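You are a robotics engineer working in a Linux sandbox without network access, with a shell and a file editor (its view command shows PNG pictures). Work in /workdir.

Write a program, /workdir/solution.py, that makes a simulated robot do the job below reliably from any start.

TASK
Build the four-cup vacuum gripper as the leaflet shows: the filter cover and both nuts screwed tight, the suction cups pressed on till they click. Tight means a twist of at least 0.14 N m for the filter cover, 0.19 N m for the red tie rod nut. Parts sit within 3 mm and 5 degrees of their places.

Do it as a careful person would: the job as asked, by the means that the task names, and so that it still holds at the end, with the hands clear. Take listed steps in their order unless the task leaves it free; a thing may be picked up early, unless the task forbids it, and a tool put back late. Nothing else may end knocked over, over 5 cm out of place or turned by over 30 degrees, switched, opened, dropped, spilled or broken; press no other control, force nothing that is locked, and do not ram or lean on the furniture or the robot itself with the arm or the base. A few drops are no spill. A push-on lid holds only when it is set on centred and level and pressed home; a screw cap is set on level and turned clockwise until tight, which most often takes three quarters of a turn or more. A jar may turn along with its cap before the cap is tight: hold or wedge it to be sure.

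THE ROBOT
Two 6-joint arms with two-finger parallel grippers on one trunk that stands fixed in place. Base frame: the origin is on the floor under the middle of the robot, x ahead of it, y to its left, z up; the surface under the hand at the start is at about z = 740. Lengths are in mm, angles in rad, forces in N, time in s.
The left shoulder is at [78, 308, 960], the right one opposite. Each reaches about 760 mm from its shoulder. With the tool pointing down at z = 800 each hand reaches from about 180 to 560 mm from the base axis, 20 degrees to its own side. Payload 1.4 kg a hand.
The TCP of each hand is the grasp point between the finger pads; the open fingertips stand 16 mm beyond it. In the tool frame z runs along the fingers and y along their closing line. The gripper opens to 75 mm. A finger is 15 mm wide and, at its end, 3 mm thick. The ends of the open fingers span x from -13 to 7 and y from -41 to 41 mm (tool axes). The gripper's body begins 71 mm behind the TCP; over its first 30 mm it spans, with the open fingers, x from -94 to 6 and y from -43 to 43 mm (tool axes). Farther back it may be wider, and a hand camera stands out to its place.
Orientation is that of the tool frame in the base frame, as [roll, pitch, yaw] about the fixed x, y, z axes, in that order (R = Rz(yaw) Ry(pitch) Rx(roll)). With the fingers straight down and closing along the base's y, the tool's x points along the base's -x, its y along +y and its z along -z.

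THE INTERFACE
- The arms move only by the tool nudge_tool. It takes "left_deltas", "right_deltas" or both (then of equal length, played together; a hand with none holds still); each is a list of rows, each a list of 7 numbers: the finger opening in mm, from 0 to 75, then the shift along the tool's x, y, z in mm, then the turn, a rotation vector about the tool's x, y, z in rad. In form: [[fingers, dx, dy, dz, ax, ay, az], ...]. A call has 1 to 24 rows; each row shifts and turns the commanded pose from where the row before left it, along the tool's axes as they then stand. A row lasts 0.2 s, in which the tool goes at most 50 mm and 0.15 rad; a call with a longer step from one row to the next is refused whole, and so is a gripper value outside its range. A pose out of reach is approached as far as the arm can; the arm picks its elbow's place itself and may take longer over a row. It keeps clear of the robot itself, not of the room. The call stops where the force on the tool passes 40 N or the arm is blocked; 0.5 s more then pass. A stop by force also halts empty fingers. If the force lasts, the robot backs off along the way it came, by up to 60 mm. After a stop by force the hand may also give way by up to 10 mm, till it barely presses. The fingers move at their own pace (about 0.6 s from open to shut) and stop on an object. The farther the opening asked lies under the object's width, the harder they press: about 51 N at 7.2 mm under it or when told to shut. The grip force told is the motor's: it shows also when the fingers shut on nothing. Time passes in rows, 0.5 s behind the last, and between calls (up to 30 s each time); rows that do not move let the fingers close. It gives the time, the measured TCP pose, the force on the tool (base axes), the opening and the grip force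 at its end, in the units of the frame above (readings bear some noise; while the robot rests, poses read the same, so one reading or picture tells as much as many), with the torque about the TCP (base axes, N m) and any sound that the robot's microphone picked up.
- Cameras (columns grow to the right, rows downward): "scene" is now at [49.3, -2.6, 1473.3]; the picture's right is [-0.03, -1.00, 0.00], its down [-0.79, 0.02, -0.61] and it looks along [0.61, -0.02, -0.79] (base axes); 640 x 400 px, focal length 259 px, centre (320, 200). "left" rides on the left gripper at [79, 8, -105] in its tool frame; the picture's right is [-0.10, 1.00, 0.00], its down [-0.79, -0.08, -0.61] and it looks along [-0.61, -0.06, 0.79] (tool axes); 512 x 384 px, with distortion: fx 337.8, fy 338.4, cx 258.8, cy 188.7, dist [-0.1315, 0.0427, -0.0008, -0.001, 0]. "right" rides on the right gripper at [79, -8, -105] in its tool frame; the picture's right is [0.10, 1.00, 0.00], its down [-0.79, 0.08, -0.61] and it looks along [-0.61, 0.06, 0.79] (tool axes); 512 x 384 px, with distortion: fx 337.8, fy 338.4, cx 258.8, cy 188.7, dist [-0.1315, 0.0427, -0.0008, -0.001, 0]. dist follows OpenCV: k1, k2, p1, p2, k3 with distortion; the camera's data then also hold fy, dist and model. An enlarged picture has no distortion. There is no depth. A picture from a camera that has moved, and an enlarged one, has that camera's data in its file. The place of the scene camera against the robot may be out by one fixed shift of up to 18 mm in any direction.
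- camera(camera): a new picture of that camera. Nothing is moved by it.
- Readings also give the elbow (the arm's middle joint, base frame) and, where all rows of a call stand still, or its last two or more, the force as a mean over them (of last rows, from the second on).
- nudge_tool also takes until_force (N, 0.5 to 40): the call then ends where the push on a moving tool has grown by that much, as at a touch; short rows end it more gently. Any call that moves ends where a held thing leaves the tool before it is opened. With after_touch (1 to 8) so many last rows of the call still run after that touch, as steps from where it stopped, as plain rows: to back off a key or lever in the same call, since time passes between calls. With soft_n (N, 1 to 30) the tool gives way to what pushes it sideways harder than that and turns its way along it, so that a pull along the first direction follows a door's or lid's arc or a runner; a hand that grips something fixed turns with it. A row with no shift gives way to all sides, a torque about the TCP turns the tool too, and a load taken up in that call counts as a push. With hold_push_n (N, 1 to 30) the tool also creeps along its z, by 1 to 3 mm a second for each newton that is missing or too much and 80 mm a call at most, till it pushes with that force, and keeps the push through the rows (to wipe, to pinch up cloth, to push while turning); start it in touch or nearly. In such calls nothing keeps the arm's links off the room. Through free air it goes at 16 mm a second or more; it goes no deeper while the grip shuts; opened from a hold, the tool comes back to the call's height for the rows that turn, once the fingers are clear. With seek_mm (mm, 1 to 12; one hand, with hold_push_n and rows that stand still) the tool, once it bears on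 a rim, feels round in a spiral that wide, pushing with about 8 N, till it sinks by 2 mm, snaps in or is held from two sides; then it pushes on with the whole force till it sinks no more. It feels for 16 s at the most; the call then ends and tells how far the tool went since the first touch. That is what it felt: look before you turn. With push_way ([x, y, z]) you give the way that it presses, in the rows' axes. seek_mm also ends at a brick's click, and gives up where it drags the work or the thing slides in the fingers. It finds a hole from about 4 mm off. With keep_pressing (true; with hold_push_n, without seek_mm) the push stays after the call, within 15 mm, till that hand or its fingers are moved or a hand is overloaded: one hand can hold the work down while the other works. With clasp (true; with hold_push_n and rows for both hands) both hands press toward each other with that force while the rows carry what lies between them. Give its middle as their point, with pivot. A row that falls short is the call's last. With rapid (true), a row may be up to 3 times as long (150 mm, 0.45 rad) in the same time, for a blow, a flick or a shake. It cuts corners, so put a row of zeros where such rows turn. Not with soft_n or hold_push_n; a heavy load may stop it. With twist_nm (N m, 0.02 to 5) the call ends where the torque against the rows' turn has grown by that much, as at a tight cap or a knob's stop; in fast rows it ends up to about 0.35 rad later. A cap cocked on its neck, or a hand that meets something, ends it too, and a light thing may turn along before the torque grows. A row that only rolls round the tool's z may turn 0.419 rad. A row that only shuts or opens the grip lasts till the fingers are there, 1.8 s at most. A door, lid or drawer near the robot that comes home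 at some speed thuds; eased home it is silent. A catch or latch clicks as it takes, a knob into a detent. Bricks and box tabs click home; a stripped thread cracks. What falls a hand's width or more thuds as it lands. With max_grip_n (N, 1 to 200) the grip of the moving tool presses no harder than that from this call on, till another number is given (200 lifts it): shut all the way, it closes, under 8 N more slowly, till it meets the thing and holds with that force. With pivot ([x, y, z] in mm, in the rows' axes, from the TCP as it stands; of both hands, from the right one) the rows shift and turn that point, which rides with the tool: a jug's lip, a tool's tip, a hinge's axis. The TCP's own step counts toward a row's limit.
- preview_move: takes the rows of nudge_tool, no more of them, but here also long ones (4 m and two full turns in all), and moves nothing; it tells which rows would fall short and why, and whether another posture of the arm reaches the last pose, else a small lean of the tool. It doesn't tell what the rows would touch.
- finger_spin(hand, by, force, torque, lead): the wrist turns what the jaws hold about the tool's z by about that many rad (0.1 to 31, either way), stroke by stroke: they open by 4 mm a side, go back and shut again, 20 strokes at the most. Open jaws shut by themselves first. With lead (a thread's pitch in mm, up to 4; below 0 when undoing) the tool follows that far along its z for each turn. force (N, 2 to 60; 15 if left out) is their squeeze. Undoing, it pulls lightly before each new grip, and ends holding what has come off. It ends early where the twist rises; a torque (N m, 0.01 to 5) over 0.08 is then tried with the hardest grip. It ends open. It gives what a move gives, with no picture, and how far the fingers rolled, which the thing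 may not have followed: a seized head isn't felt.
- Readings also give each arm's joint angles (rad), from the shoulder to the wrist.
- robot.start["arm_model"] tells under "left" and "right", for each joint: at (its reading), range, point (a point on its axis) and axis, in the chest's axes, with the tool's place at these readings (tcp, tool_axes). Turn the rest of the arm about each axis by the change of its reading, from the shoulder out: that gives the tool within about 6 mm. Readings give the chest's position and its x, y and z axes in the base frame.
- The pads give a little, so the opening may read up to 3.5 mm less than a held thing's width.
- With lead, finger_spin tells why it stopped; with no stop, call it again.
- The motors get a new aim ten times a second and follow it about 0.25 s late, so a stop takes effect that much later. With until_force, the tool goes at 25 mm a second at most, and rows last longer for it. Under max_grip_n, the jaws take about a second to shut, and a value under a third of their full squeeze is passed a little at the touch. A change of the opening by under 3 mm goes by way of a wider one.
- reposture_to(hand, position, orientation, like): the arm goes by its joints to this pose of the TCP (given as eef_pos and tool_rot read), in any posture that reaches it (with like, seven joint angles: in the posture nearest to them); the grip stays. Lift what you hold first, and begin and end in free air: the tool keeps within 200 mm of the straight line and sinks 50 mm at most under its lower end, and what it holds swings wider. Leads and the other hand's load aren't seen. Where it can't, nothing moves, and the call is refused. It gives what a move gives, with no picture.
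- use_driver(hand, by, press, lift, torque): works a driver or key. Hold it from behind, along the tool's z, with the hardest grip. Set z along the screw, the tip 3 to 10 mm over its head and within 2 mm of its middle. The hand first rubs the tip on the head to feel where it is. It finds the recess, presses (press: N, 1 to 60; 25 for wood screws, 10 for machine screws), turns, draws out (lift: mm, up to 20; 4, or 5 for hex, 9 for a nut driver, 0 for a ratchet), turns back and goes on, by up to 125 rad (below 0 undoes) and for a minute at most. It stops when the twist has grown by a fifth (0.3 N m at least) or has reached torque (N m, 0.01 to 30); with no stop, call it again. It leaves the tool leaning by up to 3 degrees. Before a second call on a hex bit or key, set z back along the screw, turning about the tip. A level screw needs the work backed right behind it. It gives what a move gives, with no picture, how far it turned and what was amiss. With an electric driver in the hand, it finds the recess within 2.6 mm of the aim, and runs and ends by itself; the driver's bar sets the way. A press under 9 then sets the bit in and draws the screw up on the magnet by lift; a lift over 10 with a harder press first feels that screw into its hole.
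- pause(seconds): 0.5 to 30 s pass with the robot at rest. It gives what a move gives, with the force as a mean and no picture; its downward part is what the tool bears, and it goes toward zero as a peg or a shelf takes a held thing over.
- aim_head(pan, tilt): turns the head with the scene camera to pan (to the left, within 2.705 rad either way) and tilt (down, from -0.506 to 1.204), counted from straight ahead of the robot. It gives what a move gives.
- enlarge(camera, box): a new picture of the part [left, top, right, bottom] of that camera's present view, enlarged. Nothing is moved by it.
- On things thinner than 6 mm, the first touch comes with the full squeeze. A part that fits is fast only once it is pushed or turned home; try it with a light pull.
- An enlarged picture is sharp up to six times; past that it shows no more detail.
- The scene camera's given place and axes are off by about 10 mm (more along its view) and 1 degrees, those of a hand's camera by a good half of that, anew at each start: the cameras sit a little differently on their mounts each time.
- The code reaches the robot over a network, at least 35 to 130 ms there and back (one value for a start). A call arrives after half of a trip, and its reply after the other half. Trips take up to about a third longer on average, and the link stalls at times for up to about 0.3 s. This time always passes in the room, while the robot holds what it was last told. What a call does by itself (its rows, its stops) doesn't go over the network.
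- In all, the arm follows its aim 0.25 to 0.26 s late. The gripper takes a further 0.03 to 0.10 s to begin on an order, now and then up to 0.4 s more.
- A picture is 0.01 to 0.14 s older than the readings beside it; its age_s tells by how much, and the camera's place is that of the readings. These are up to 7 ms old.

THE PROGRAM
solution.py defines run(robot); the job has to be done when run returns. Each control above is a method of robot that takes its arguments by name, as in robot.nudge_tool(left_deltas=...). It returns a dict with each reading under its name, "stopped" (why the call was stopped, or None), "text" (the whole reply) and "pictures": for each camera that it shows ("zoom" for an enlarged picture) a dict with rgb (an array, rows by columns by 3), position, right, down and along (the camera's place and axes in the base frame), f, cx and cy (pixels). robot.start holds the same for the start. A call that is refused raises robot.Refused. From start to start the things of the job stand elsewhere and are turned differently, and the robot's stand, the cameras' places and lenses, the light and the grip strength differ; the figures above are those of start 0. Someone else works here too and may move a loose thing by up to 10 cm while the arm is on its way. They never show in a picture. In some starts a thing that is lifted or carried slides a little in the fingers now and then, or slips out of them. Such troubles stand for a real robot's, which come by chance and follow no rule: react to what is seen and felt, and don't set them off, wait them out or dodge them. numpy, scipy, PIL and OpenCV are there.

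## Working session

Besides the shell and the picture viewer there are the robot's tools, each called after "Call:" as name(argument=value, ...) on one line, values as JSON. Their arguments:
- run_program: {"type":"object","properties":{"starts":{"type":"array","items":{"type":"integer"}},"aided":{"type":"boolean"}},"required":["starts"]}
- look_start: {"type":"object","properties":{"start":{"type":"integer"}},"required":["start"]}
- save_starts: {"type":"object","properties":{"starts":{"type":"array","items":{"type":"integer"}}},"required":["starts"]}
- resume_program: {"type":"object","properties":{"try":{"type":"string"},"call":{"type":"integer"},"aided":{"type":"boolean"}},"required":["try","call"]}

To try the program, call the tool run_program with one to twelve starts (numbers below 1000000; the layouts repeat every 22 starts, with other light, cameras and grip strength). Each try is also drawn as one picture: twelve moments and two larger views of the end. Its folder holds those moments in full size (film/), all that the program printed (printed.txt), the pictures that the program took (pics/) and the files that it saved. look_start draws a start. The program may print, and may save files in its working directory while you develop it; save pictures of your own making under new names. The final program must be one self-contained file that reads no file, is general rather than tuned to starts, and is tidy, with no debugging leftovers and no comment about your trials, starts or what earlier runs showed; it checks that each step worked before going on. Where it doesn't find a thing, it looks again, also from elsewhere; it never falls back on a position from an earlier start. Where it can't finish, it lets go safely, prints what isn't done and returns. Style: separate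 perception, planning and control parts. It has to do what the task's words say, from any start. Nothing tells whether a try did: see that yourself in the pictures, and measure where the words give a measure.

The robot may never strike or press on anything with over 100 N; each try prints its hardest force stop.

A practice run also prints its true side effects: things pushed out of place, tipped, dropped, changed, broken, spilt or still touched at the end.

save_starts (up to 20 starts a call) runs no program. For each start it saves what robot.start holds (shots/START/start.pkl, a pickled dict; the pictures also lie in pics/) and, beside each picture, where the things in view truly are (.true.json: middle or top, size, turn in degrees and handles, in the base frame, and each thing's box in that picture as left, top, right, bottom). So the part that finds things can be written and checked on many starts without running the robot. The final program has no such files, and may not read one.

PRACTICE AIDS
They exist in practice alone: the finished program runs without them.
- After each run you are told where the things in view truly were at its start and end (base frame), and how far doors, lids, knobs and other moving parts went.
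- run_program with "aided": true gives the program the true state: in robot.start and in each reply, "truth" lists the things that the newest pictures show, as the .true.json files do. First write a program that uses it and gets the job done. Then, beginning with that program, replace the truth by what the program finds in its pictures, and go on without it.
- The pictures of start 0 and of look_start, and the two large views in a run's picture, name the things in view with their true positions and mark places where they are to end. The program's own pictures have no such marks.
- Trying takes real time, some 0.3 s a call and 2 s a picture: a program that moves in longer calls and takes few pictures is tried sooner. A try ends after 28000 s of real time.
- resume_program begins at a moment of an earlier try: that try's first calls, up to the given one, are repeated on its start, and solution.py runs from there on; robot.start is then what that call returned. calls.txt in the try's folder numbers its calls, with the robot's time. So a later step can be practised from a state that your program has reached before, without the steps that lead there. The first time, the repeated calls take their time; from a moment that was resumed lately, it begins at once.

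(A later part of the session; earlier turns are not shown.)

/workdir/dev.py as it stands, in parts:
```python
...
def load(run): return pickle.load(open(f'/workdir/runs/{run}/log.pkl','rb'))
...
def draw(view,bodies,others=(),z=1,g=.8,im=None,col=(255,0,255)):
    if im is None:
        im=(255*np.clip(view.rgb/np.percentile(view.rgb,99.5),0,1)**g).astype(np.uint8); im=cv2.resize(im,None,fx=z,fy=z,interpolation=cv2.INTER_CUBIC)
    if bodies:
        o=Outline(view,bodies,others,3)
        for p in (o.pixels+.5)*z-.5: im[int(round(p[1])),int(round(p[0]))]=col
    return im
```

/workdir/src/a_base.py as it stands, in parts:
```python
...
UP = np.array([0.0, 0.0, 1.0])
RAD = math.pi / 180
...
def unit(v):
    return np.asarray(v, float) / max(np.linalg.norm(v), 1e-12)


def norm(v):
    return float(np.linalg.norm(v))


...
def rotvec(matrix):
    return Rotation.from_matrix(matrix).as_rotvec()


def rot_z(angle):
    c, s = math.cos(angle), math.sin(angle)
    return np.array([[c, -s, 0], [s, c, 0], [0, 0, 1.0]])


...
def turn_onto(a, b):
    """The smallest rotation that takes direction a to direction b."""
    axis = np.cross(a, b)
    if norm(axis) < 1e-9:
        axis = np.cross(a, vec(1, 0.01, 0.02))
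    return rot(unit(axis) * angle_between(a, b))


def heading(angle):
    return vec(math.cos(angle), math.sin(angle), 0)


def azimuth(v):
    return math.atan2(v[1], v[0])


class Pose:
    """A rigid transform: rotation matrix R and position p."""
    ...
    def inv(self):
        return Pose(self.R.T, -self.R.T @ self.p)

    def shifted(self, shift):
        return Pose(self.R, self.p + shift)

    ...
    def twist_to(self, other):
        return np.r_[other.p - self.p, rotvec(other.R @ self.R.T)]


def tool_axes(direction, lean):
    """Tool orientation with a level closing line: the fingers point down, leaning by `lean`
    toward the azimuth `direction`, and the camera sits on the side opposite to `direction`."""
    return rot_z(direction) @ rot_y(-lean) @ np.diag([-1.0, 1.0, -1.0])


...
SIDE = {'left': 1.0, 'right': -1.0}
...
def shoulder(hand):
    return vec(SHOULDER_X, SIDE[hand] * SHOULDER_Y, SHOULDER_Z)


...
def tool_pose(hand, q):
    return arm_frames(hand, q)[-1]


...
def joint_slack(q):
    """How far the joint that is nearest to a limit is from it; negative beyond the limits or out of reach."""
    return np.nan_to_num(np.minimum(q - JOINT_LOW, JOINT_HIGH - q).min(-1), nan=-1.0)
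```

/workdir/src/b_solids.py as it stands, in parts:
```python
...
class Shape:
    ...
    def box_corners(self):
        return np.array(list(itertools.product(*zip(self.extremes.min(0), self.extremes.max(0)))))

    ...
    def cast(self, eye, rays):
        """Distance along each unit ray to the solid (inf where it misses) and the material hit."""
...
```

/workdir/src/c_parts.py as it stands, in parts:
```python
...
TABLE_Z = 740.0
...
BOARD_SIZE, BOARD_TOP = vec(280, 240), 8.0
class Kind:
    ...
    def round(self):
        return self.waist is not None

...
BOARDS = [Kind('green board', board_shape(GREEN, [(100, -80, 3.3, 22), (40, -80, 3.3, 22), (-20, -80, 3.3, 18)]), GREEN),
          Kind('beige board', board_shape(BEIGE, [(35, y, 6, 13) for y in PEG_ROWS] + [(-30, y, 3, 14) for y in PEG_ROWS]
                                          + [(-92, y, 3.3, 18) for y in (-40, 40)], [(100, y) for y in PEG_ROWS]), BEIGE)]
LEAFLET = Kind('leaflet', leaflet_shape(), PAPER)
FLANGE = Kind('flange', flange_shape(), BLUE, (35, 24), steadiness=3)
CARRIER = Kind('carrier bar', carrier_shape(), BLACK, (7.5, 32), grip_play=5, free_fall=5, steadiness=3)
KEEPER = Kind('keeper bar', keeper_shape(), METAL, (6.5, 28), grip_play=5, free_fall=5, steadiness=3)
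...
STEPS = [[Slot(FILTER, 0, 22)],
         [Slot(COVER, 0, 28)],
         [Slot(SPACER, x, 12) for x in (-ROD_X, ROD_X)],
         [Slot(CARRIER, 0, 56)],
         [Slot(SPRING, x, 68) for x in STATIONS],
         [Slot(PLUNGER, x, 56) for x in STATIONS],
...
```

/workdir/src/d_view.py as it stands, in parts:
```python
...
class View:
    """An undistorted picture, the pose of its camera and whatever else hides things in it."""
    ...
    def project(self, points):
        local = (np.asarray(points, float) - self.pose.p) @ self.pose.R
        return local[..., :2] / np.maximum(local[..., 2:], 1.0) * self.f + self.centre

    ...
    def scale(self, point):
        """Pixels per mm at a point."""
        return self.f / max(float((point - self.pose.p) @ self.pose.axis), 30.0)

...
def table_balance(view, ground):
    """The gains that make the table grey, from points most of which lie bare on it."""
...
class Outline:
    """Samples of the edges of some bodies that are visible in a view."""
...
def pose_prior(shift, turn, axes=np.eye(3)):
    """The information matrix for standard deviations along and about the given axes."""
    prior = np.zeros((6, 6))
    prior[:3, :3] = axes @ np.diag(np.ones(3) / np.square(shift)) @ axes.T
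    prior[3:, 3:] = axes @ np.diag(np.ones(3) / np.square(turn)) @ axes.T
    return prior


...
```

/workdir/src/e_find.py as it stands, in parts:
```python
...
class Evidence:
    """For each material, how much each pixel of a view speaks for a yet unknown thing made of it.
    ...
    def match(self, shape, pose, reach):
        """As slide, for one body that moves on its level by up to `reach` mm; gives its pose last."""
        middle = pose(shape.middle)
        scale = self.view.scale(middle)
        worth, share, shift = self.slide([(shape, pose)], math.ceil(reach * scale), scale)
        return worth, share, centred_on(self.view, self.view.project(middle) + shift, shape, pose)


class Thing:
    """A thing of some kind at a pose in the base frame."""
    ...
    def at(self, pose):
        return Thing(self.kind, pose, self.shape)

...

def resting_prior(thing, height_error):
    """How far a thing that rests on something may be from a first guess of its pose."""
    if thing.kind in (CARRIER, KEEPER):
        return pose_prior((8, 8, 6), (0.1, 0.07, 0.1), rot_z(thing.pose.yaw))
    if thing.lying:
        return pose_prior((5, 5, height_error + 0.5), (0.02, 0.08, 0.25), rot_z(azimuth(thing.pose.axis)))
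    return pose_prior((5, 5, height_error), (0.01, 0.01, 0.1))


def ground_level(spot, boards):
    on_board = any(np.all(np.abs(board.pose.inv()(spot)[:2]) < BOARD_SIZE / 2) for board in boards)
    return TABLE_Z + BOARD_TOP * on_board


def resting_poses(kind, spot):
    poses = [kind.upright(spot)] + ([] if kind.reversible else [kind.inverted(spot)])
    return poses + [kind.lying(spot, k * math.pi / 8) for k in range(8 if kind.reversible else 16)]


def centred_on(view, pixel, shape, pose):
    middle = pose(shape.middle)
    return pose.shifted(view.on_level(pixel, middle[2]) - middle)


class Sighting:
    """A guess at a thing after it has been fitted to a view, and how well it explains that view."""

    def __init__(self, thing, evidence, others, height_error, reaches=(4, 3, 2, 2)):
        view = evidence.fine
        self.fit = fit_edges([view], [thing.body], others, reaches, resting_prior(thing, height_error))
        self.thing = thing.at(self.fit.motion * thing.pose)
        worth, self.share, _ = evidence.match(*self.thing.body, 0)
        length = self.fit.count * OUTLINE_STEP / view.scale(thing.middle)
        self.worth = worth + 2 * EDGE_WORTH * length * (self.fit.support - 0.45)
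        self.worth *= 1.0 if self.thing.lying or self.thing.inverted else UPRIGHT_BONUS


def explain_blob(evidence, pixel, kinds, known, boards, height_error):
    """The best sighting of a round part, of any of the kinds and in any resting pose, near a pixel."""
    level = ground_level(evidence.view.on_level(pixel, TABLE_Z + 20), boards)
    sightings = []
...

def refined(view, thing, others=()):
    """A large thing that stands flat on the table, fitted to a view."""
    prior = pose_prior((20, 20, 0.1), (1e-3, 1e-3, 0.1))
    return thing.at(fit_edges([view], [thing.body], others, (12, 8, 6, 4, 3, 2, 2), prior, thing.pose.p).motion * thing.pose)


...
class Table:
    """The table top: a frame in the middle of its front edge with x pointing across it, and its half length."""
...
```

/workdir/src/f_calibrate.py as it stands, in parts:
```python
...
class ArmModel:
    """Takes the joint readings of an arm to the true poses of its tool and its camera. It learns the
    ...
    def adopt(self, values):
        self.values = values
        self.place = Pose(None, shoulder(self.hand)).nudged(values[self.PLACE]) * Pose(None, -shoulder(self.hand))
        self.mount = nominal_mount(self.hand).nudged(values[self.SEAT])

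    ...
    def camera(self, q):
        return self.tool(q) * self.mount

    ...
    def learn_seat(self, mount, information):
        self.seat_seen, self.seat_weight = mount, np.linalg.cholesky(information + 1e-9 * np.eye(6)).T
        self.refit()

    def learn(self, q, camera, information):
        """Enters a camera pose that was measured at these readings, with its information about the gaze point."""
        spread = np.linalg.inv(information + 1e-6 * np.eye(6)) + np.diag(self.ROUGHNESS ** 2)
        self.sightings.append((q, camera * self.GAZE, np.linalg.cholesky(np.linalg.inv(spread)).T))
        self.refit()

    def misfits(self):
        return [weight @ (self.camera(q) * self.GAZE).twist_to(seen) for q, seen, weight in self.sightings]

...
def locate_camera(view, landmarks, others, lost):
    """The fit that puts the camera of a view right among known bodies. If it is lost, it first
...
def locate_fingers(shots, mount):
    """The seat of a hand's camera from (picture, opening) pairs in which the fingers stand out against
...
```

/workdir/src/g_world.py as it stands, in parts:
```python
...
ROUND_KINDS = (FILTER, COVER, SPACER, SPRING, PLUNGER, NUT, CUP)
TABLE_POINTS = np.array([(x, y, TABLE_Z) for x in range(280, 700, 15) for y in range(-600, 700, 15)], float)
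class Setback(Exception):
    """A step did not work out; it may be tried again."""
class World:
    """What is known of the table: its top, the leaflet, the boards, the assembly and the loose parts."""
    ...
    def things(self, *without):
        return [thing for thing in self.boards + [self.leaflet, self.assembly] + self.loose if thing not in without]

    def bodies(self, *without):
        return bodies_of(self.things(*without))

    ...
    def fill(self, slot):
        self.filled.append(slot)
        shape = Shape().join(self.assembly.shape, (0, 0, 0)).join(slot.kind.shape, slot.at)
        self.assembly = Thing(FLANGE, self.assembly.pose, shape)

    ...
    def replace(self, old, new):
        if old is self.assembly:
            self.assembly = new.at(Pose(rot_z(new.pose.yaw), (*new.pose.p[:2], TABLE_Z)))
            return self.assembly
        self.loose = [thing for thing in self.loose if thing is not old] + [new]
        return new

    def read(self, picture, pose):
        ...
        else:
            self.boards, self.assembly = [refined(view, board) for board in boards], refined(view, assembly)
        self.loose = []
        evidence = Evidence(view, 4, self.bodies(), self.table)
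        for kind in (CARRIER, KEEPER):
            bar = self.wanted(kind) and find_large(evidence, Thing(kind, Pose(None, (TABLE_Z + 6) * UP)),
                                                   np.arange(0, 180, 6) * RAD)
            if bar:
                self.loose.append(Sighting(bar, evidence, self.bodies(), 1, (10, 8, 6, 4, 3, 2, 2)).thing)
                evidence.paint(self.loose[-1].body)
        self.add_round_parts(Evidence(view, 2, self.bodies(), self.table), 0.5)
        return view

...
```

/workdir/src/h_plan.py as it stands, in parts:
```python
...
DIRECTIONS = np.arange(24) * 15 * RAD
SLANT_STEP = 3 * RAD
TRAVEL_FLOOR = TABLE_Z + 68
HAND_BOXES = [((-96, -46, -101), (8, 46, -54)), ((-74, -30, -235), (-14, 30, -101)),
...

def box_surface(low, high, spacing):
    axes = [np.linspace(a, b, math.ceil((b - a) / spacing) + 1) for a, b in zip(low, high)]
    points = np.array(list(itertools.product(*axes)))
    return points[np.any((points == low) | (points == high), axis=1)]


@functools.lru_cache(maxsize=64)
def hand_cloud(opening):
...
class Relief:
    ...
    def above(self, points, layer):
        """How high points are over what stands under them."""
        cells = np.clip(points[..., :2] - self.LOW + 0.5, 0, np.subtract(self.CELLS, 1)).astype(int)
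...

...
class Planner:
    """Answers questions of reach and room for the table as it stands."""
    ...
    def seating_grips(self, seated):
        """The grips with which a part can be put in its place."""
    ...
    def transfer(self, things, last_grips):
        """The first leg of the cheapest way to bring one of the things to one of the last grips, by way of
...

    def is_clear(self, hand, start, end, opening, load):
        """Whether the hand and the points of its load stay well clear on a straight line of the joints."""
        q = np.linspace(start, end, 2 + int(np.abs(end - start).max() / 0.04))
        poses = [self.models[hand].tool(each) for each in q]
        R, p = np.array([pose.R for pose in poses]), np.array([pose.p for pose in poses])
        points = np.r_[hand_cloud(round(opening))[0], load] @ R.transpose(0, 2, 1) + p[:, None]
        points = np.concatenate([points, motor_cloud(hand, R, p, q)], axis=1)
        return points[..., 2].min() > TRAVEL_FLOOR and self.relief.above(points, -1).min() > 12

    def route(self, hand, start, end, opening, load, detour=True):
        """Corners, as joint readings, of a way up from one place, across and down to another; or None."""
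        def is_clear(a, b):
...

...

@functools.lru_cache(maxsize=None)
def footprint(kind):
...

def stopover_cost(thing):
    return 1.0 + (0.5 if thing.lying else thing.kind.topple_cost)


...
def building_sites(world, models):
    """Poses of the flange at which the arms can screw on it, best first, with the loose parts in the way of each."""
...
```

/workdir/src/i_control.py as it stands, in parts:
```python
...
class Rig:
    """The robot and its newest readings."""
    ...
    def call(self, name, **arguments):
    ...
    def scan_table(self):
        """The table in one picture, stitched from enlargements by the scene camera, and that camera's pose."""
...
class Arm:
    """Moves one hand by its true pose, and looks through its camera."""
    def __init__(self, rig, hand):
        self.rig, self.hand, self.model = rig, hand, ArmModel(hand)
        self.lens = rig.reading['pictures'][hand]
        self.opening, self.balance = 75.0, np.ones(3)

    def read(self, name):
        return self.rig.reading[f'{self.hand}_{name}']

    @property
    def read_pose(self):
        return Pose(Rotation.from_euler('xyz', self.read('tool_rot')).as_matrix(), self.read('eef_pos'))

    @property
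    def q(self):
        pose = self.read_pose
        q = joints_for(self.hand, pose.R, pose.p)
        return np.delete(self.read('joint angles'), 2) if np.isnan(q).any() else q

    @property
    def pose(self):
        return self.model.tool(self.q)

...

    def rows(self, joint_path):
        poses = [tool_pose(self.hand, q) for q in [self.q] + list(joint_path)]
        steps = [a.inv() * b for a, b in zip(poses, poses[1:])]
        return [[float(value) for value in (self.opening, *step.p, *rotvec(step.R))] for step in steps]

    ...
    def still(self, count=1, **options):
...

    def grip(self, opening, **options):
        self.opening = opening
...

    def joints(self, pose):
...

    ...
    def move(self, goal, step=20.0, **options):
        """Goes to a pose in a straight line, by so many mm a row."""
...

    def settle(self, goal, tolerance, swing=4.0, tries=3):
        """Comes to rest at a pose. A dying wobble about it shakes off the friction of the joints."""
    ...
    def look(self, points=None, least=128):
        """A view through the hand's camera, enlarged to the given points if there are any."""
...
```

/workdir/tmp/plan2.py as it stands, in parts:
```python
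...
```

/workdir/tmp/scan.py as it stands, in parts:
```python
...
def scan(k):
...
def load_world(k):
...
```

```bash
cd /workdir && ./py - <<'EOF'
from tmp.scan import *
import json
for k in range(20):
    w=load_world(k); tr=json.load(open(glob.glob(f'shots/{k}/pics/*scene.true.json')[0]))
    tr=tr if isinstance(tr,list) else tr.get('things',tr)
    o=[]
    for t in w.loose[:2]:
        e=t.pose([(-135,0,0),(0,0,0),(135,0,0)])[:,2]-740
        o.append(f"{t.kind.name[:4]} z{e.round(1)} roll{math.asin(t.pose.R[2,1])/RAD:.1f}")
    print(k,o)
print([x for x in tr if 'carrier' in str(x)])
EOF
```

```text
0 ['carr z[8.1 4.4 0.6] roll2.5', 'keep z[7.9 7.3 6.7] roll-0.1']
1 ['carr z[11.3 11.9 12.5] roll0.4', 'keep z[8.9 7.3 5.7] roll-0.2']
2 ['carr z[7.4 6.9 6.5] roll-1.2', 'keep z[2.1 1.6 1.1] roll-0.4']
3 ['carr z[11.8 10.7  9.6] roll-0.9', 'keep z[5.3 6.4 7.5] roll0.3']
4 ['carr z[10.9  5.5  0. ] roll2.0', 'keep z[6.  6.7 7.4] roll0.2']
5 ['carr z[ 8.7 10.3 11.9] roll1.2', 'keep z[6.9 7.5 8. ] roll0.2']
6 ['carr z[9.4 7.  4.7] roll-2.1', 'keep z[7.7 8.5 9.3] roll0.2']
7 ['carr z[10.9 10.1  9.3] roll-1.7', 'keep z[7.6 8.1 8.5] roll-0.0']
8 ['carr z[13.3  8.7  4. ] roll7.2', 'keep z[ 9.5  4.2 -1.2] roll0.4']
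9 ['carr z[12.7 12.1 11.6] roll1.0', 'keep z[3.2 4.  4.8] roll-0.9']
10 ['carr z[16.2  9.4  2.7] roll-5.3', 'keep z[6.3 7.7 9.1] roll0.5']
11 ['carr z[12.6  8.8  5. ] roll4.7', 'keep z[7.6 8.  8.4] roll0.0']
12 ['carr z[5.5 4.  2.4] roll-0.4', 'keep z[6.  6.8 7.6] roll0.1']
13 ['carr z[14.2  8.8  3.4] roll4.5', 'keep z[6.6 7.5 8.4] roll0.4']
14 ['carr z[ 7.5  2.9 -1.7] roll-2.4', 'keep z[2.7 2.1 1.5] roll-0.2']
15 ['carr z[1.9 2.4 2.8] roll-5.1', 'keep z[5.7 6.3 6.9] roll0.3']
16 ['carr z[11.9  6.9  2. ] roll2.2', 'keep z[9.6 8.5 7.4] roll-0.7']
17 ['carr z[11.8 12.8 13.7] roll1.0', 'keep z[ 9.7 10.6 11.5] roll0.7']
18 ['carr z[13.6  7.7  1.9] roll3.1', 'keep z[5.2 6.7 8.2] roll0.0']
19 ['carr z[8.9 8.2 7.5] roll-1.7', 'keep z[6.3 6.7 7.2] roll0.3']
[{'name': 'carrier bar', 'centre': [454.0, 583.0, 766.0], 'size': [270.0, 32.0, 36.0], 'yaw': -164.0, 'tilt': 0, 'foot_top_z': [748.0, 784.0], 'box': [104, 131, 134, 219]}]
```

```bash
cd /workdir && python3 - <<'EOF'
p='/workdir/src/e_find.py'; s=open(p).read()
a=s.index('def resting_prior'); b=s.index('def resting_poses')
s=s[:a]+'''def resting_prior(thing, height_error):
    """How far a thing that rests on something may be from a first guess of its pose."""
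    if not thing.kind.round:
        return pose_prior((8, 8, height_error), (0.01 * height_error, 0.006 * height_error, 0.1), rot_z(thing.pose.yaw))
    if thing.lying:
        return pose_prior((5, 5, height_error + 0.5), (0.02, 0.08, 0.25), rot_z(azimuth(thing.pose.axis)))
    return pose_prior((5, 5, height_error), (0.01, 0.01, 0.1))


def ground_level(spots, boards):
    on_board = [np.all(np.abs(board.pose.inv()(spots)[..., :2]) < BOARD_SIZE / 2, axis=-1) for board in boards]
    return TABLE_Z + BOARD_TOP * np.any(on_board, axis=0)


def box_surface(low, high, spacing):
    axes = [np.linspace(a, b, math.ceil((b - a) / spacing) + 1) for a, b in zip(low, high)]
    points = np.array(list(itertools.product(*axes)))
    return points[np.any((points == low) | (points == high), axis=1)]


@functools.lru_cache(maxsize=None)
def footprint(kind):
    """Points under a thing that stands upright, in its own frame."""
    low, high = kind.shape.box_corners[[0, -1]]
    points = box_surface(low, (*high[:2], low[2]), 4)
    return points[np.isfinite(kind.shape.cast(1e4 * UP, (points * 0.98 - 1e4 * UP) / 1e4)[0])]


def laid_down(bar, boards):
    """A bar as it comes to rest at its place: on a board, on the table, or slanting from one to the other."""
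    flat = Pose(rot_z(bar.pose.yaw), bar.pose.p)
    ground = flat(footprint(bar.kind))
    ground[:, 2] = ground_level(ground, boards)
    planes = ConvexHull(np.r_[ground, [flat.p - 100 * UP]]).equations
    planes = planes[planes[:, 2] > 0.95]
    rises = -(planes[:, :3] @ flat.p + planes[:, 3]) / planes[:, 2]
    return bar.at(Pose(turn_onto(UP, planes[rises.argmin(), :3]) @ flat.R, flat.p + rises.min() * UP))


'''+s[b:]
s=s.replace('''def refined(view, thing''','''def sight_bar(evidence, guess, others, boards, height_error):
    """The sighting of a bar from a rough guess at its pose."""
    bar = Sighting(guess, evidence, others, 6, (16, 12, 8, 6, 4, 3)).thing
    for _ in range(2):
        seen = evidence.view.project(bar.middle)
        sighting = Sighting(bar.at(centred_on(evidence.view, seen, *laid_down(bar, boards).body)), evidence, others, height_error)
        bar = sighting.thing
    return sighting


def refined(view, thing''')
open(p,'w').write(s)
p='/workdir/src/g_world.py'; s=open(p).read()
s=s.replace("self.loose.append(Sighting(bar, evidence, self.bodies(), 1, (10, 8, 6, 4, 3, 2, 2)).thing)","self.loose.append(sight_bar(evidence, bar, self.bodies(), self.boards, 0.5).thing)")
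open(p,'w').write(s)
p='/workdir/src/h_plan.py'; s=open(p).read()
a=s.index('def box_surface'); b=s.index('@functools.lru_cache(maxsize=64)'); s=s[:a]+s[b:]
a=s.index('@functools.lru_cache(maxsize=None)'); b=s.index('def stopover_cost'); s=s[:a]+s[b:]
s+='''

def viewpoints(planner, hand, landmarks, count):
    """Joint readings, as unlike each other as can be, at which the hand's camera looks at one of the landmarks."""
    model, gaze, found = planner.models[hand], unit((-0.45, 0, 0.9)), []
    for landmark, direction, lean, distance in itertools.product(landmarks, DIRECTIONS, (-0.4, -0.1, 0.2, 0.5), (280, 340)):
        R = tool_axes(direction, lean)
        pose = Pose(R, landmark - R @ (distance * gaze + model.mount.p))
        q = model.joints(pose)
        if joint_slack(q) > 0.15 and pose.p[2] > TABLE_Z + 130 and planner.is_clear(hand, q, q, 75, NO_LOAD, 40):
            found.append(q)
    found = np.array(found).reshape(-1, 6)
    weighted, chosen = found * (2, 1, 1, 1, 1.5, 0.6), []
    apart = -np.linalg.norm(weighted - weighted.mean(0), axis=1)
    for k in range(min(count, len(found))):
        chosen.append(apart.argmax())
        apart = np.linalg.norm(weighted[:, None] - weighted[chosen], axis=2).min(1)
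    return found[chosen]
'''
s=s.replace("def is_clear(self, hand, start, end, opening, load):","def is_clear(self, hand, start, end, opening, load, gap=12):")
s=s.replace("self.relief.above(points, -1).min() > 12","self.relief.above(points, -1).min() > gap")
s=s.replace("TRAVEL_FLOOR = TABLE_Z + 68","TRAVEL_FLOOR, NO_LOAD = TABLE_Z + 68, np.zeros((0, 3))")
open(p,'w').write(s)
EOF
cat > src/j_job.py <<'EOF'


# ======================================================================================
# Control: getting ready, and handling the parts
# ======================================================================================

HOVER = 40.0


class Handler:
    """Looks at the table, and takes and leaves things with either arm."""

    def __init__(self, robot):
        self.rig, self.world = Rig(robot), World()
        self.arms = {hand: Arm(self.rig, hand) for hand in SIDE}
        self.models = {hand: arm.model for hand, arm in self.arms.items()}

    def planner(self, *without):
        return Planner(self.world, self.models, self.world.things(*without))

    def go(self, arm, q):
        """Brings an arm to some joint readings by a way that is clear, with the other arm out of that way."""
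        for other in self.arms.values():
            if other is not arm and not other.parked:
                self.park(other)
        self.travel(arm, q)

    def travel(self, arm, q):
        load = arm.load.pose(box_surface(*arm.load.shape.box_corners[[0, -1]], 15)) if arm.load else NO_LOAD
        legs = self.planner().route(arm.hand, arm.q, q, max(arm.opening, arm.width), load)
        if legs is None:
            raise Setback('no clear way for the arm was found')
        stopped = arm.travel([corner for leg in legs if leg for corner in leg + leg[-1:]], 0.7 if arm.load else 1.0)
        if stopped:
            raise Setback(f'the arm was stopped on its way: {stopped}')

    def park(self, arm):
        self.travel(arm, arm.parking)

    def survey(self):
        """Finds everything on the table anew."""
        for arm in self.arms.values():
            if self.world.table is None:
                arm.travel([arm.parking])
            elif not arm.parked:
                self.park(arm)
        self.rig.call('aim_head', pan=0.0, tilt=1.0)
        self.world.read(*self.rig.scan_table())

    def calibrate(self, arm):
        """Learns where a hand and its camera truly are, from views of the flange and the nearer board."""
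        world = self.world
        board = min(world.boards, key=lambda board: norm(board.middle - shoulder(arm.hand)))
        points = [world.assembly.pose.p, (world.assembly.pose.p + board.pose.p) / 2, board.pose.p]
        arm.opening = 75.0
        for q in viewpoints(self.planner(), arm.hand, points[:1], 5).tolist() + viewpoints(self.planner(), arm.hand, points[1:], 5).tolist():
            self.go(arm, np.array(q))
            if not arm.model.seat_weight.any():
                self.find_fingers(arm)
            self.take_bearing(arm)

    def find_fingers(self, arm):
        shots = []
        for opening in (20.0, 75.0):
            arm.grip(opening)
            shots.append((arm.look().picture, arm.width))
        seat, information, support = locate_fingers(shots[::-1], arm.model.mount)
        if support > 0.7:
            arm.model.learn_seat(seat, information)

    def take_bearing(self, arm):
        """Improves the model of an arm from what its camera sees now."""
        world, view = self.world, arm.look()
        if not arm.model.sightings:
            arm.balance = table_balance(view, TABLE_POINTS)
            view = View(view.picture, view.pose, arm.balance, view.screens)
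        fit = locate_camera(view, world.bodies(world.leaflet), [world.leaflet.body], len(arm.model.sightings) < 5)
        if fit.support > 0.62:
            arm.model.learn(arm.q, view.pose, fit.information)
        return view, fit

    def sight(self, arm, thing):
        """A thing at the pose where the hand's camera finds it, close to where it was thought to be."""
        others = self.world.bodies(thing)
        view = arm.look(thing.pose(thing.shape.box_corners), 256)
        evidence = Evidence(view, 2 ** max(1, round(math.log2(view.scale(thing.middle) / 0.9))), others)
        guess = thing.at(evidence.match(*thing.body, 15)[2])
        if thing.kind in (CARRIER, KEEPER):
            sighting = sight_bar(evidence, guess, others, self.world.boards, 1.5)
        else:
            sighting = Sighting(guess, evidence, others, 1.5, (16, 8, 6, 4, 3, 2, 2))
        return view, sighting
EOF
python3 - <<'EOF'
p='/workdir/src/i_control.py'; s=open(p).read()
s=s.replace("""        self.opening, self.balance = 75.0, np.ones(3)
""","""        self.opening, self.balance, self.load = 75.0, np.ones(3), None
        outward = SIDE[hand] * 0.55
        self.parking = self.joints(Pose(tool_axes(outward, 0.55), shoulder(hand) + 290 * heading(outward) + 190 * UP))
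""")
s=s.replace("""    def rows(self""","""    @property
    def parked(self):
        return np.abs(self.q - self.parking).max() < 0.1

    def rows(self""")
open(p,'w').write(s)
EOF
cat > exp/hooks.py <<'EOF'


# ---------------- development hooks ----------------
import pickle, time, base64, zlib
np.set_printoptions(precision=2, suppress=True, linewidth=200)
_LOG = open('log.txt', 'a')
CALLS = [0]
NOW = [0.0]
def say(*a):
    print(f'[{CALLS[0]} {NOW[0]:.0f}s]', *a, file=_LOG, flush=True)
_call = Rig.call
def _logged(self, name, **k):
    try:
        r = _call(self, name, **k)
    except Setback as e:
        CALLS[0] += 1; say('REFUSED', name, e); raise
    CALLS[0] += 1; NOW[0] = r.get('time_s', NOW[0])
    if name not in ('enlarge', 'camera'):
        opts = {a: b for a, b in k.items() if 'deltas' not in a}
        h = 'left' if 'left_deltas' in k or k.get('hand') == 'left' else 'right'
        lines = [l for l in r['text'].split('\n') if l and not l.startswith(('left_', 'right_', 'time_s', 'chest', 'head pan'))]
        if h + '_eef_pos' in r:
            print(f'[{CALLS[0]} {NOW[0]:.1f}]', name[:5], h[0], len(k.get(h + '_deltas', [])), opts or '', 'p', r[h + '_eef_pos'], 'F', r.get(h + '_mean force', r[h + '_wrist_force']), 'T', r[h + '_ft_torque'],
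                  'w', r[h + '_grip_width'], r[h + '_finger_force'], lines or '', file=open('moves.txt', 'a'))
    return r
Rig.call = _logged
KINDS = {k.name: k for k in BOARDS + [LEAFLET, FLANGE, CARRIER, KEEPER] + list(ROUND_KINDS)}
SLOTS = [s for ss in STEPS for s in ss]
def _p(p): return (p.R, p.p)
def _t(t): return t and (t.kind.name, _p(t.pose))
def _T(t): return t and Thing(KINDS[t[0]], Pose(*t[1]))
def state_of(job):
    w = job.world
    return dict(calls=CALLS[0], table=(_p(w.table.frame), w.table.half), scene=_p(w.scene_pose), things=[_t(t) for t in w.things()], filled=[SLOTS.index(s) for s in w.filled],
                arms={h: dict(values=a.model.values, sightings=[(q, _p(s), W) for q, s, W in a.model.sightings], seat=(_p(a.model.seat_seen), a.model.seat_weight),
                              balance=a.balance, opening=a.opening, load=_t(a.load), lens={k: v for k, v in a.lens.items() if k != 'rgb'}) for h, a in job.arms.items()})
def restore_world(w, d):
    w.table = Table.__new__(Table); w.table.frame, w.table.half = Pose(*d['table'][0]), d['table'][1]; w.scene_pose = Pose(*d['scene'])
    T = [_T(t) for t in d['things']]; w.boards, w.leaflet, w.assembly, w.loose = T[:2], T[2], T[3], T[4:]
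    for k in d['filled']: w.fill(SLOTS[k])
    return w
def restore_model(m, a):
    m.adopt(a['values']); m.sightings = [(q, Pose(*s), W) for q, s, W in a['sightings']]; m.seat_seen, m.seat_weight = Pose(*a['seat'][0]), a['seat'][1]
    return m
def resumed(cls, robot, blob):
    d = pickle.loads(zlib.decompress(base64.b64decode(blob)))
    if 'left_eef_pos' not in robot.start:
        robot.start = robot.pause(seconds=0.5); d['calls'] += 1
    robot.start = dict(robot.start, pictures={h: d['arms'][h]['lens'] for h in SIDE})
    job = cls(robot); restore_world(job.world, d); CALLS[0] = d['calls']
    for h, a in d['arms'].items():
        arm = job.arms[h]; restore_model(arm.model, a); arm.balance, arm.opening, arm.load = a['balance'], a['opening'], _T(a['load'])
    return job
def checkpoint(job, label):
    pickle.dump(state_of(job), open(f'state_{CALLS[0]:04d}.pkl', 'wb')); say('CHECKPOINT', label)
def shot(job, arm, view, bodies, others, label):
    im = (255 * np.clip(view.rgb / np.percentile(view.rgb, 99.5), 0, 1) ** .8).astype(np.uint8); im = cv2.resize(im, None, fx=2, fy=2, interpolation=cv2.INTER_CUBIC)
    if bodies:
        for p in (Outline(view, bodies, others, 3).pixels + .5) * 2 - .5: im[int(round(p[1])), int(round(p[0]))] = (255, 0, 255)
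    cv2.imwrite(f'v{CALLS[0]:04d}_{label}.jpg', im[..., ::-1], [1, 88])
    pickle.dump(dict(state=state_of(job), hand=arm.hand, q=arm.q, width=arm.width, picture=view.picture, pose=_p(view.pose)), open(f'v{CALLS[0]:04d}_{label}.pkl', 'wb'))
EOF
cat > exp/e6.py <<'EOF'

def run(robot):
    job=Handler(robot); job.survey(); w=job.world; checkpoint(job,'survey')
    tb=job.take_bearing
    def bearing(arm):
        before=arm.model.camera(arm.q)*ArmModel.GAZE
        v,f=tb(arm); t=before.twist_to(v.pose*ArmModel.GAZE)
        say(arm.hand,'bearing',round(f.support,2),f.count,t[:3],t[3:]/RAD); shot(job,arm,v,w.bodies(),[],'bearing')
    job.take_bearing=bearing
    for a in job.arms.values():
        job.calibrate(a); say(a.hand,(a.model.values-a.model.USUAL)/a.model.SPREAD,[round(norm(m),1) for m in a.model.misfits()])
    checkpoint(job,'calibrated')
    P=job.planner(); S=[s for s in building_sites(w,job.models) if not s[2]]; site=S[0][1]
    c,t,g,b=P.transfer([w.assembly],job.planner(w.assembly).seating_grips(site)); a=job.arms[g.hand]
    say('site',site.pose.p,site.pose.yaw/RAD,g.hand,g.slant/RAD,g.opening)
    a.opening=g.opening; job.go(a,a.joints(g.pose.shifted(HOVER*UP)))
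    v,s=job.sight(a,t); shot(job,a,v,[s.thing.body],[],'flange'); say('flange',s.fit.support,s.share,t.pose.twist_to(s.thing.pose))
    pose=g.pose.shifted(s.thing.pose((0,0,35))-t.pose((0,0,35)))
    a.move(pose.shifted(12*UP),10); a.move(pose,3,until_force=8); say(a.pose.twist_to(pose)); a.settle(pose.shifted(1*UP),0.7,2); say(a.pose.twist_to(pose))
    shot(job,a,a.look(),[s.thing.body],[],'before')
    a.still(3); a.grip(0.0); a.still(3); checkpoint(job,'gripped')
    a.move(a.pose.shifted(30*UP),5); a.still(3); shot(job,a,a.look(),[s.thing.body],[],'lifted')
    a.load=s.thing.at(pose.inv()*s.thing.pose); w.assembly=w.assembly.at(Pose(None,(2000,0,740)))
    goal=site.pose*a.load.pose.inv() 
    if norm(rotvec(goal.R@b.pose.R.T))>1: goal=site.pose*Pose(rot_z(math.pi))*a.load.pose.inv()
    job.go(a,a.joints(goal.shifted(30*UP))); a.still(3); shot(job,a,a.look(),[],[],'above')
    a.move(goal.shifted(-4*UP),3,until_force=4); say(a.pose.twist_to(goal)); a.still(3); a.grip(40.0); a.load=None; w.assembly=site
    a.move(a.pose.shifted(40*UP),10); v,s=job.sight(a,site); shot(job,a,v,[s.thing.body],[],'placed'); say('flange',s.fit.support,s.share,site.pose.twist_to(s.thing.pose))
    w.assembly=s.thing; job.park(a); checkpoint(job,'placed')
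EOF
./mk.sh src/*.py exp/hooks.py exp/e6.py; (./py tmp/scan.py 0 1 2 3 4 5 6 7 8 9 > tmp/o1.txt & ./py tmp/scan.py 10 11 12 13 14 15 16 17 18 19 > tmp/o2.txt; wait); ./py tmp/plan2.py | head -20; ./py - <<'EOF'
from tmp.scan import *
models={h:ArmModel(h) for h in SIDE}
for k in (5,7,4):
    w=load_world(k); P=Planner(w,models,w.things())
    for h in SIDE:
        t0=time.time(); V=viewpoints(P,h,[w.assembly.pose.p],5); print(k,h,len(V),time.time()-t0,[tool_pose(h,q).p.round().tolist() for q in V])
EOF
```

```text
0 
1 suct [708. -83.] r683 n0/5 | nut [ 724. -167.] r677 n2/6 | spri [ 768. -225.] r712 n0/0
2 suct [ 737. -192.] r685 n0/4
3 spac [679.  56.] r665 n2/18
4 nutv [ 736. -420.] r686 n0/0 | spac [713. -26.] r708 n0/4 | flan [621. -69.] r607 n0/0 rel73
5 
6 
7 
8 carr [385. 562.] r417 n0/0 rel-54 | spri [650.  53.] r639 n0/10
9 keep [648. 270.] r589 n0/0 rel-87
10 carr [403. 565.] r433 n0/0 rel-8
11 carr [410. 490.] r398 n0/0 rel-53 | suct [ 719. -208.] r666 n0/10
12 
13 carr [474. 434.] r435 n0/0 rel-50 | suctv [ 261. -213.] r220 n0/0
14 keep [661.  92.] r636 n0/0 rel-69 | nut [ 740. -403.] r688 n0/4 | spri [ 722. -481.] r686 n0/0
15 suct [ 717. -120.] r681 n2/6 | spri [685. -22.] r684 n1/1 | spri [ 760. -285.] r700 n0/0
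16 
17 
18 nut~ [ 447. -130.] r422 n0/1 rel62
19 
5 left 5 0.04553341865539551 [[363.0, 65.0, 921.0], [313.0, -94.0, 880.0], [457.0, 0.0, 952.0], [480.0, 148.0, 880.0], [432.0, -11.0, 892.0]]
5 right 5 0.0450286865234375 [[389.0, -54.0, 873.0], [313.0, 79.0, 880.0], [457.0, -14.0, 952.0], [480.0, -163.0, 880.0], [434.0, -9.0, 952.0]]
7 left 5 0.05466437339782715 [[405.0, 125.0, 889.0], [310.0, 208.0, 880.0], [321.0, -17.0, 880.0], [436.0, 114.0, 892.0], [461.0, 257.0, 880.0]]
7 right 5 0.038548946380615234 [[365.0, 9.0, 921.0], [412.0, 97.0, 892.0], [310.0, -5.0, 880.0], [461.0, -54.0, 880.0], [379.0, -50.0, 880.0]]
4 left 5 0.031438350677490234 [[480.0, 3.0, 880.0], [463.0, -77.0, 880.0], [536.0, 64.0, 880.0], [466.0, -36.0, 880.0], [504.0, 37.0, 880.0]]
4 right 5 0.0326533317565918 [[481.0, -141.0, 880.0], [573.0, -220.0, 880.0], [470.0, -20.0, 880.0], [536.0, -202.0, 880.0], [463.0, -61.0, 880.0]]
```

Call:
run_program(starts=[5,7])

```text
start 5: the program ran to its end; ended at 154 s after 92 calls; force stops 0; side effects: none; picture: runs/013_start5/film.png
truly, at the start (base frame, mm): gripper flange middle [432.0, -20.0, 796.0], turned -89.0 degrees; filter element middle [293.0, 40.0, 753.0], turned -61.0 degrees; spacer tube middle [568.0, 65.0, 762.0], turned -19.0 degrees; spacer tube middle [267.0, -33.0, 762.0], turned 58.0 degrees; carrier bar middle [442.0, 370.0, 766.0], turned -5.0 degrees; keeper bar middle [351.0, 262.0, 752.0], turned -176.0 degrees; coil spring middle [499.0, -557.0, 750.0], turned 86.0 degrees; cup plunger middle [440.0, -349.0, 778.0], turned -173.0 degrees; coil spring middle [656.0, -362.0, 750.0], turned -56.0 degrees; cup plunger middle [361.0, -456.0, 778.0], turned 18.0 degrees; coil spring middle [530.0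, -410.0, 758.0], turned -141.0 degrees; cup plunger middle [591.0, -122.0, 770.0], turned 58.0 degrees; coil spring middle [224.0, -428.0, 750.0], turned 102.0 degrees; cup plunger middle [632.0, -495.0, 770.0], turned 18.0 degrees; filter cover middle [326.0, 96.0, 752.0], turned 53.0 degrees; red tie rod nut middle [275.0, -291.0, 763.0], turned 76.0 degrees
truly, at the end (base frame, mm): gripper flange middle [393.0, 27.0, 796.0], turned -91.0 degrees; filter element middle [293.0, 40.0, 753.0], turned -61.0 degrees; spacer tube middle [568.0, 65.0, 762.0], turned -19.0 degrees; spacer tube middle [267.0, -33.0, 762.0], turned 58.0 degrees; carrier bar middle [442.0, 370.0, 766.0], turned -5.0 degrees; keeper bar middle [351.0, 262.0, 752.0], turned -176.0 degrees; coil spring middle [499.0, -557.0, 750.0], turned 86.0 degrees; cup plunger middle [440.0, -349.0, 778.0], turned -173.0 degrees; coil spring middle [656.0, -362.0, 750.0], turned -56.0 degrees; cup plunger middle [361.0, -456.0, 778.0], turned 18.0 degrees; coil spring middle [530.0, -410.0, 758.0], turned -141.0 degrees; cup plunger middle [591.0, -122.0, 770.0], turned 58.0 degrees; coil spring middle [224.0, -428.0, 750.0], turned 102.0 degrees; cup plunger middle [632.0, -495.0, 770.0], turned 18.0 degrees; filter cover middle [326.0, 96.0, 752.0], turned 53.0 degrees; red tie rod nut middle [275.0, -291.0, 763.0], turned 76.0 degrees

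start 7: the program ran to its end; ended at 156 s after 94 calls; force stops 0; side effects: none; picture: runs/013_start7/film.png
truly, at the start (base frame, mm): gripper flange middle [446.0, 91.0, 796.0], turned 13.0 degrees; spacer tube middle [431.0, 485.0, 762.0], turned -79.0 degrees; spacer tube middle [598.0, 266.0, 770.0], turned -98.0 degrees; carrier bar middle [545.0, 406.0, 766.0], turned -178.0 degrees; keeper bar middle [485.0, 358.0, 752.0], turned 1.0 degrees; coil spring middle [338.0, -58.0, 750.0], turned 94.0 degrees; cup plunger middle [396.0, -126.0, 770.0], turned 75.0 degrees; coil spring middle [576.0, -419.0, 750.0], turned 40.0 degrees; cup plunger middle [421.0, -322.0, 778.0], turned -52.0 degrees; coil spring middle [365.0, -306.0, 758.0], turned -166.0 degrees; cup plunger middle [479.0, -95.0, 770.0], turned 10.0 degrees; coil spring middle [340.0, -97.0, 750.0], turned -173.0 degrees; cup plunger middle [595.0, -42.0, 770.0], turned 90.0 degrees; filter cover middle [550.0, -20.0, 752.0], turned 174.0 degrees; red tie rod nut middle [442.0, -45.0, 755.0], turned -142.0 degrees; red tie rod nut middle [642.0, -19.0, 755.0], turned 4.0 degrees
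truly, at the end (base frame, mm): gripper flange middle [361.0, 118.0, 796.0], turned -110.0 degrees; filter element middle [596.0, 315.0, 761.0], turned 75.0 degrees; spacer tube middle [431.0, 485.0, 762.0], turned -79.0 degrees; spacer tube middle [598.0, 266.0, 770.0], turned -98.0 degrees; carrier bar middle [545.0, 406.0, 766.0], turned -178.0 degrees; keeper bar middle [485.0, 358.0, 752.0], turned 1.0 degrees; coil spring middle [338.0, -58.0, 750.0], turned 94.0 degrees; cup plunger middle [396.0, -126.0, 770.0], turned 75.0 degrees; coil spring middle [576.0, -419.0, 750.0], turned 40.0 degrees; cup plunger middle [421.0, -322.0, 778.0], turned -52.0 degrees; coil spring middle [365.0, -306.0, 758.0], turned -166.0 degrees; cup plunger middle [479.0, -95.0, 770.0], turned 10.0 degrees; coil spring middle [340.0, -97.0, 750.0], turned -173.0 degrees; cup plunger middle [595.0, -42.0, 770.0], turned 90.0 degrees; filter cover middle [550.0, -20.0, 752.0], turned 174.0 degrees; red tie rod nut middle [442.0, -45.0, 755.0], turned -142.0 degrees
```

```bash
cd /workdir && ./py - <<'EOF'
from tmp.scan import *
import json
ims=[]
for k in (8,10,11,13):
    w=load_world(k); pic,_=scan(k); v=View(pic,w.scene_pose); t=w.loose[0]
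    tr=json.load(open(glob.glob(f'shots/{k}/pics/*scene.true.json')[0])); tr=tr if isinstance(tr,list) else tr.get('things',tr)
    print(k,t.pose([(-135,0,0),(0,0,0),(135,0,0)])[:,2]-740,math.asin(t.pose.R[2,1])/RAD,[x for x in tr if 'carrier' in str(x)])
    im=draw(v,w.bodies(),z=2,g=.6); c=(v.project(t.middle)*2).astype(int); im=np.pad(im,((400,400),(400,400),(0,0))); ims.append(im[c[1]+100:c[1]+700,c[0]:c[0]+800])
cv2.imwrite('tmp/a.png',np.vstack([np.hstack(ims[:2]),np.hstack(ims[2:])])[...,::-1])
EOF
```

```text
8 [12.16  7.17  2.18] 7.199810500088364 [{'name': 'carrier bar', 'centre': [387.0, 536.0, 765.0], 'size': [270.0, 32.0, 36.0], 'yaw': 164.0, 'tilt': 8, 'foot_top_z': [740.0, 789.0], 'box': [94, 145, 173, 232]}]
10 [14.11  7.76  1.4 ] -4.843955761007717 [{'name': 'carrier bar', 'centre': [394.0, 580.0, 766.0], 'size': [270.0, 32.0, 36.0], 'yaw': 30.0, 'tilt': 5, 'foot_top_z': [740.0, 791.0], 'box': [135, 143, 158, 222]}]
11 [11.77  6.54  1.31] 4.412159500317062 [{'name': 'carrier bar', 'centre': [405.0, 495.0, 764.0], 'size': [270.0, 32.0, 36.0], 'yaw': 156.0, 'tilt': 5, 'foot_top_z': [740.0, 789.0], 'box': [125, 233, 198, 310]}]
13 [14.41  7.82  1.22] 4.2019566068393095 [{'name': 'carrier bar', 'centre': [480.0, 435.0, 766.0], 'size': [270.0, 32.0, 36.0], 'yaw': 147.0, 'tilt': 5, 'foot_top_z': [740.0, 791.0], 'box': [197, 199, 245, 230]}]
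```

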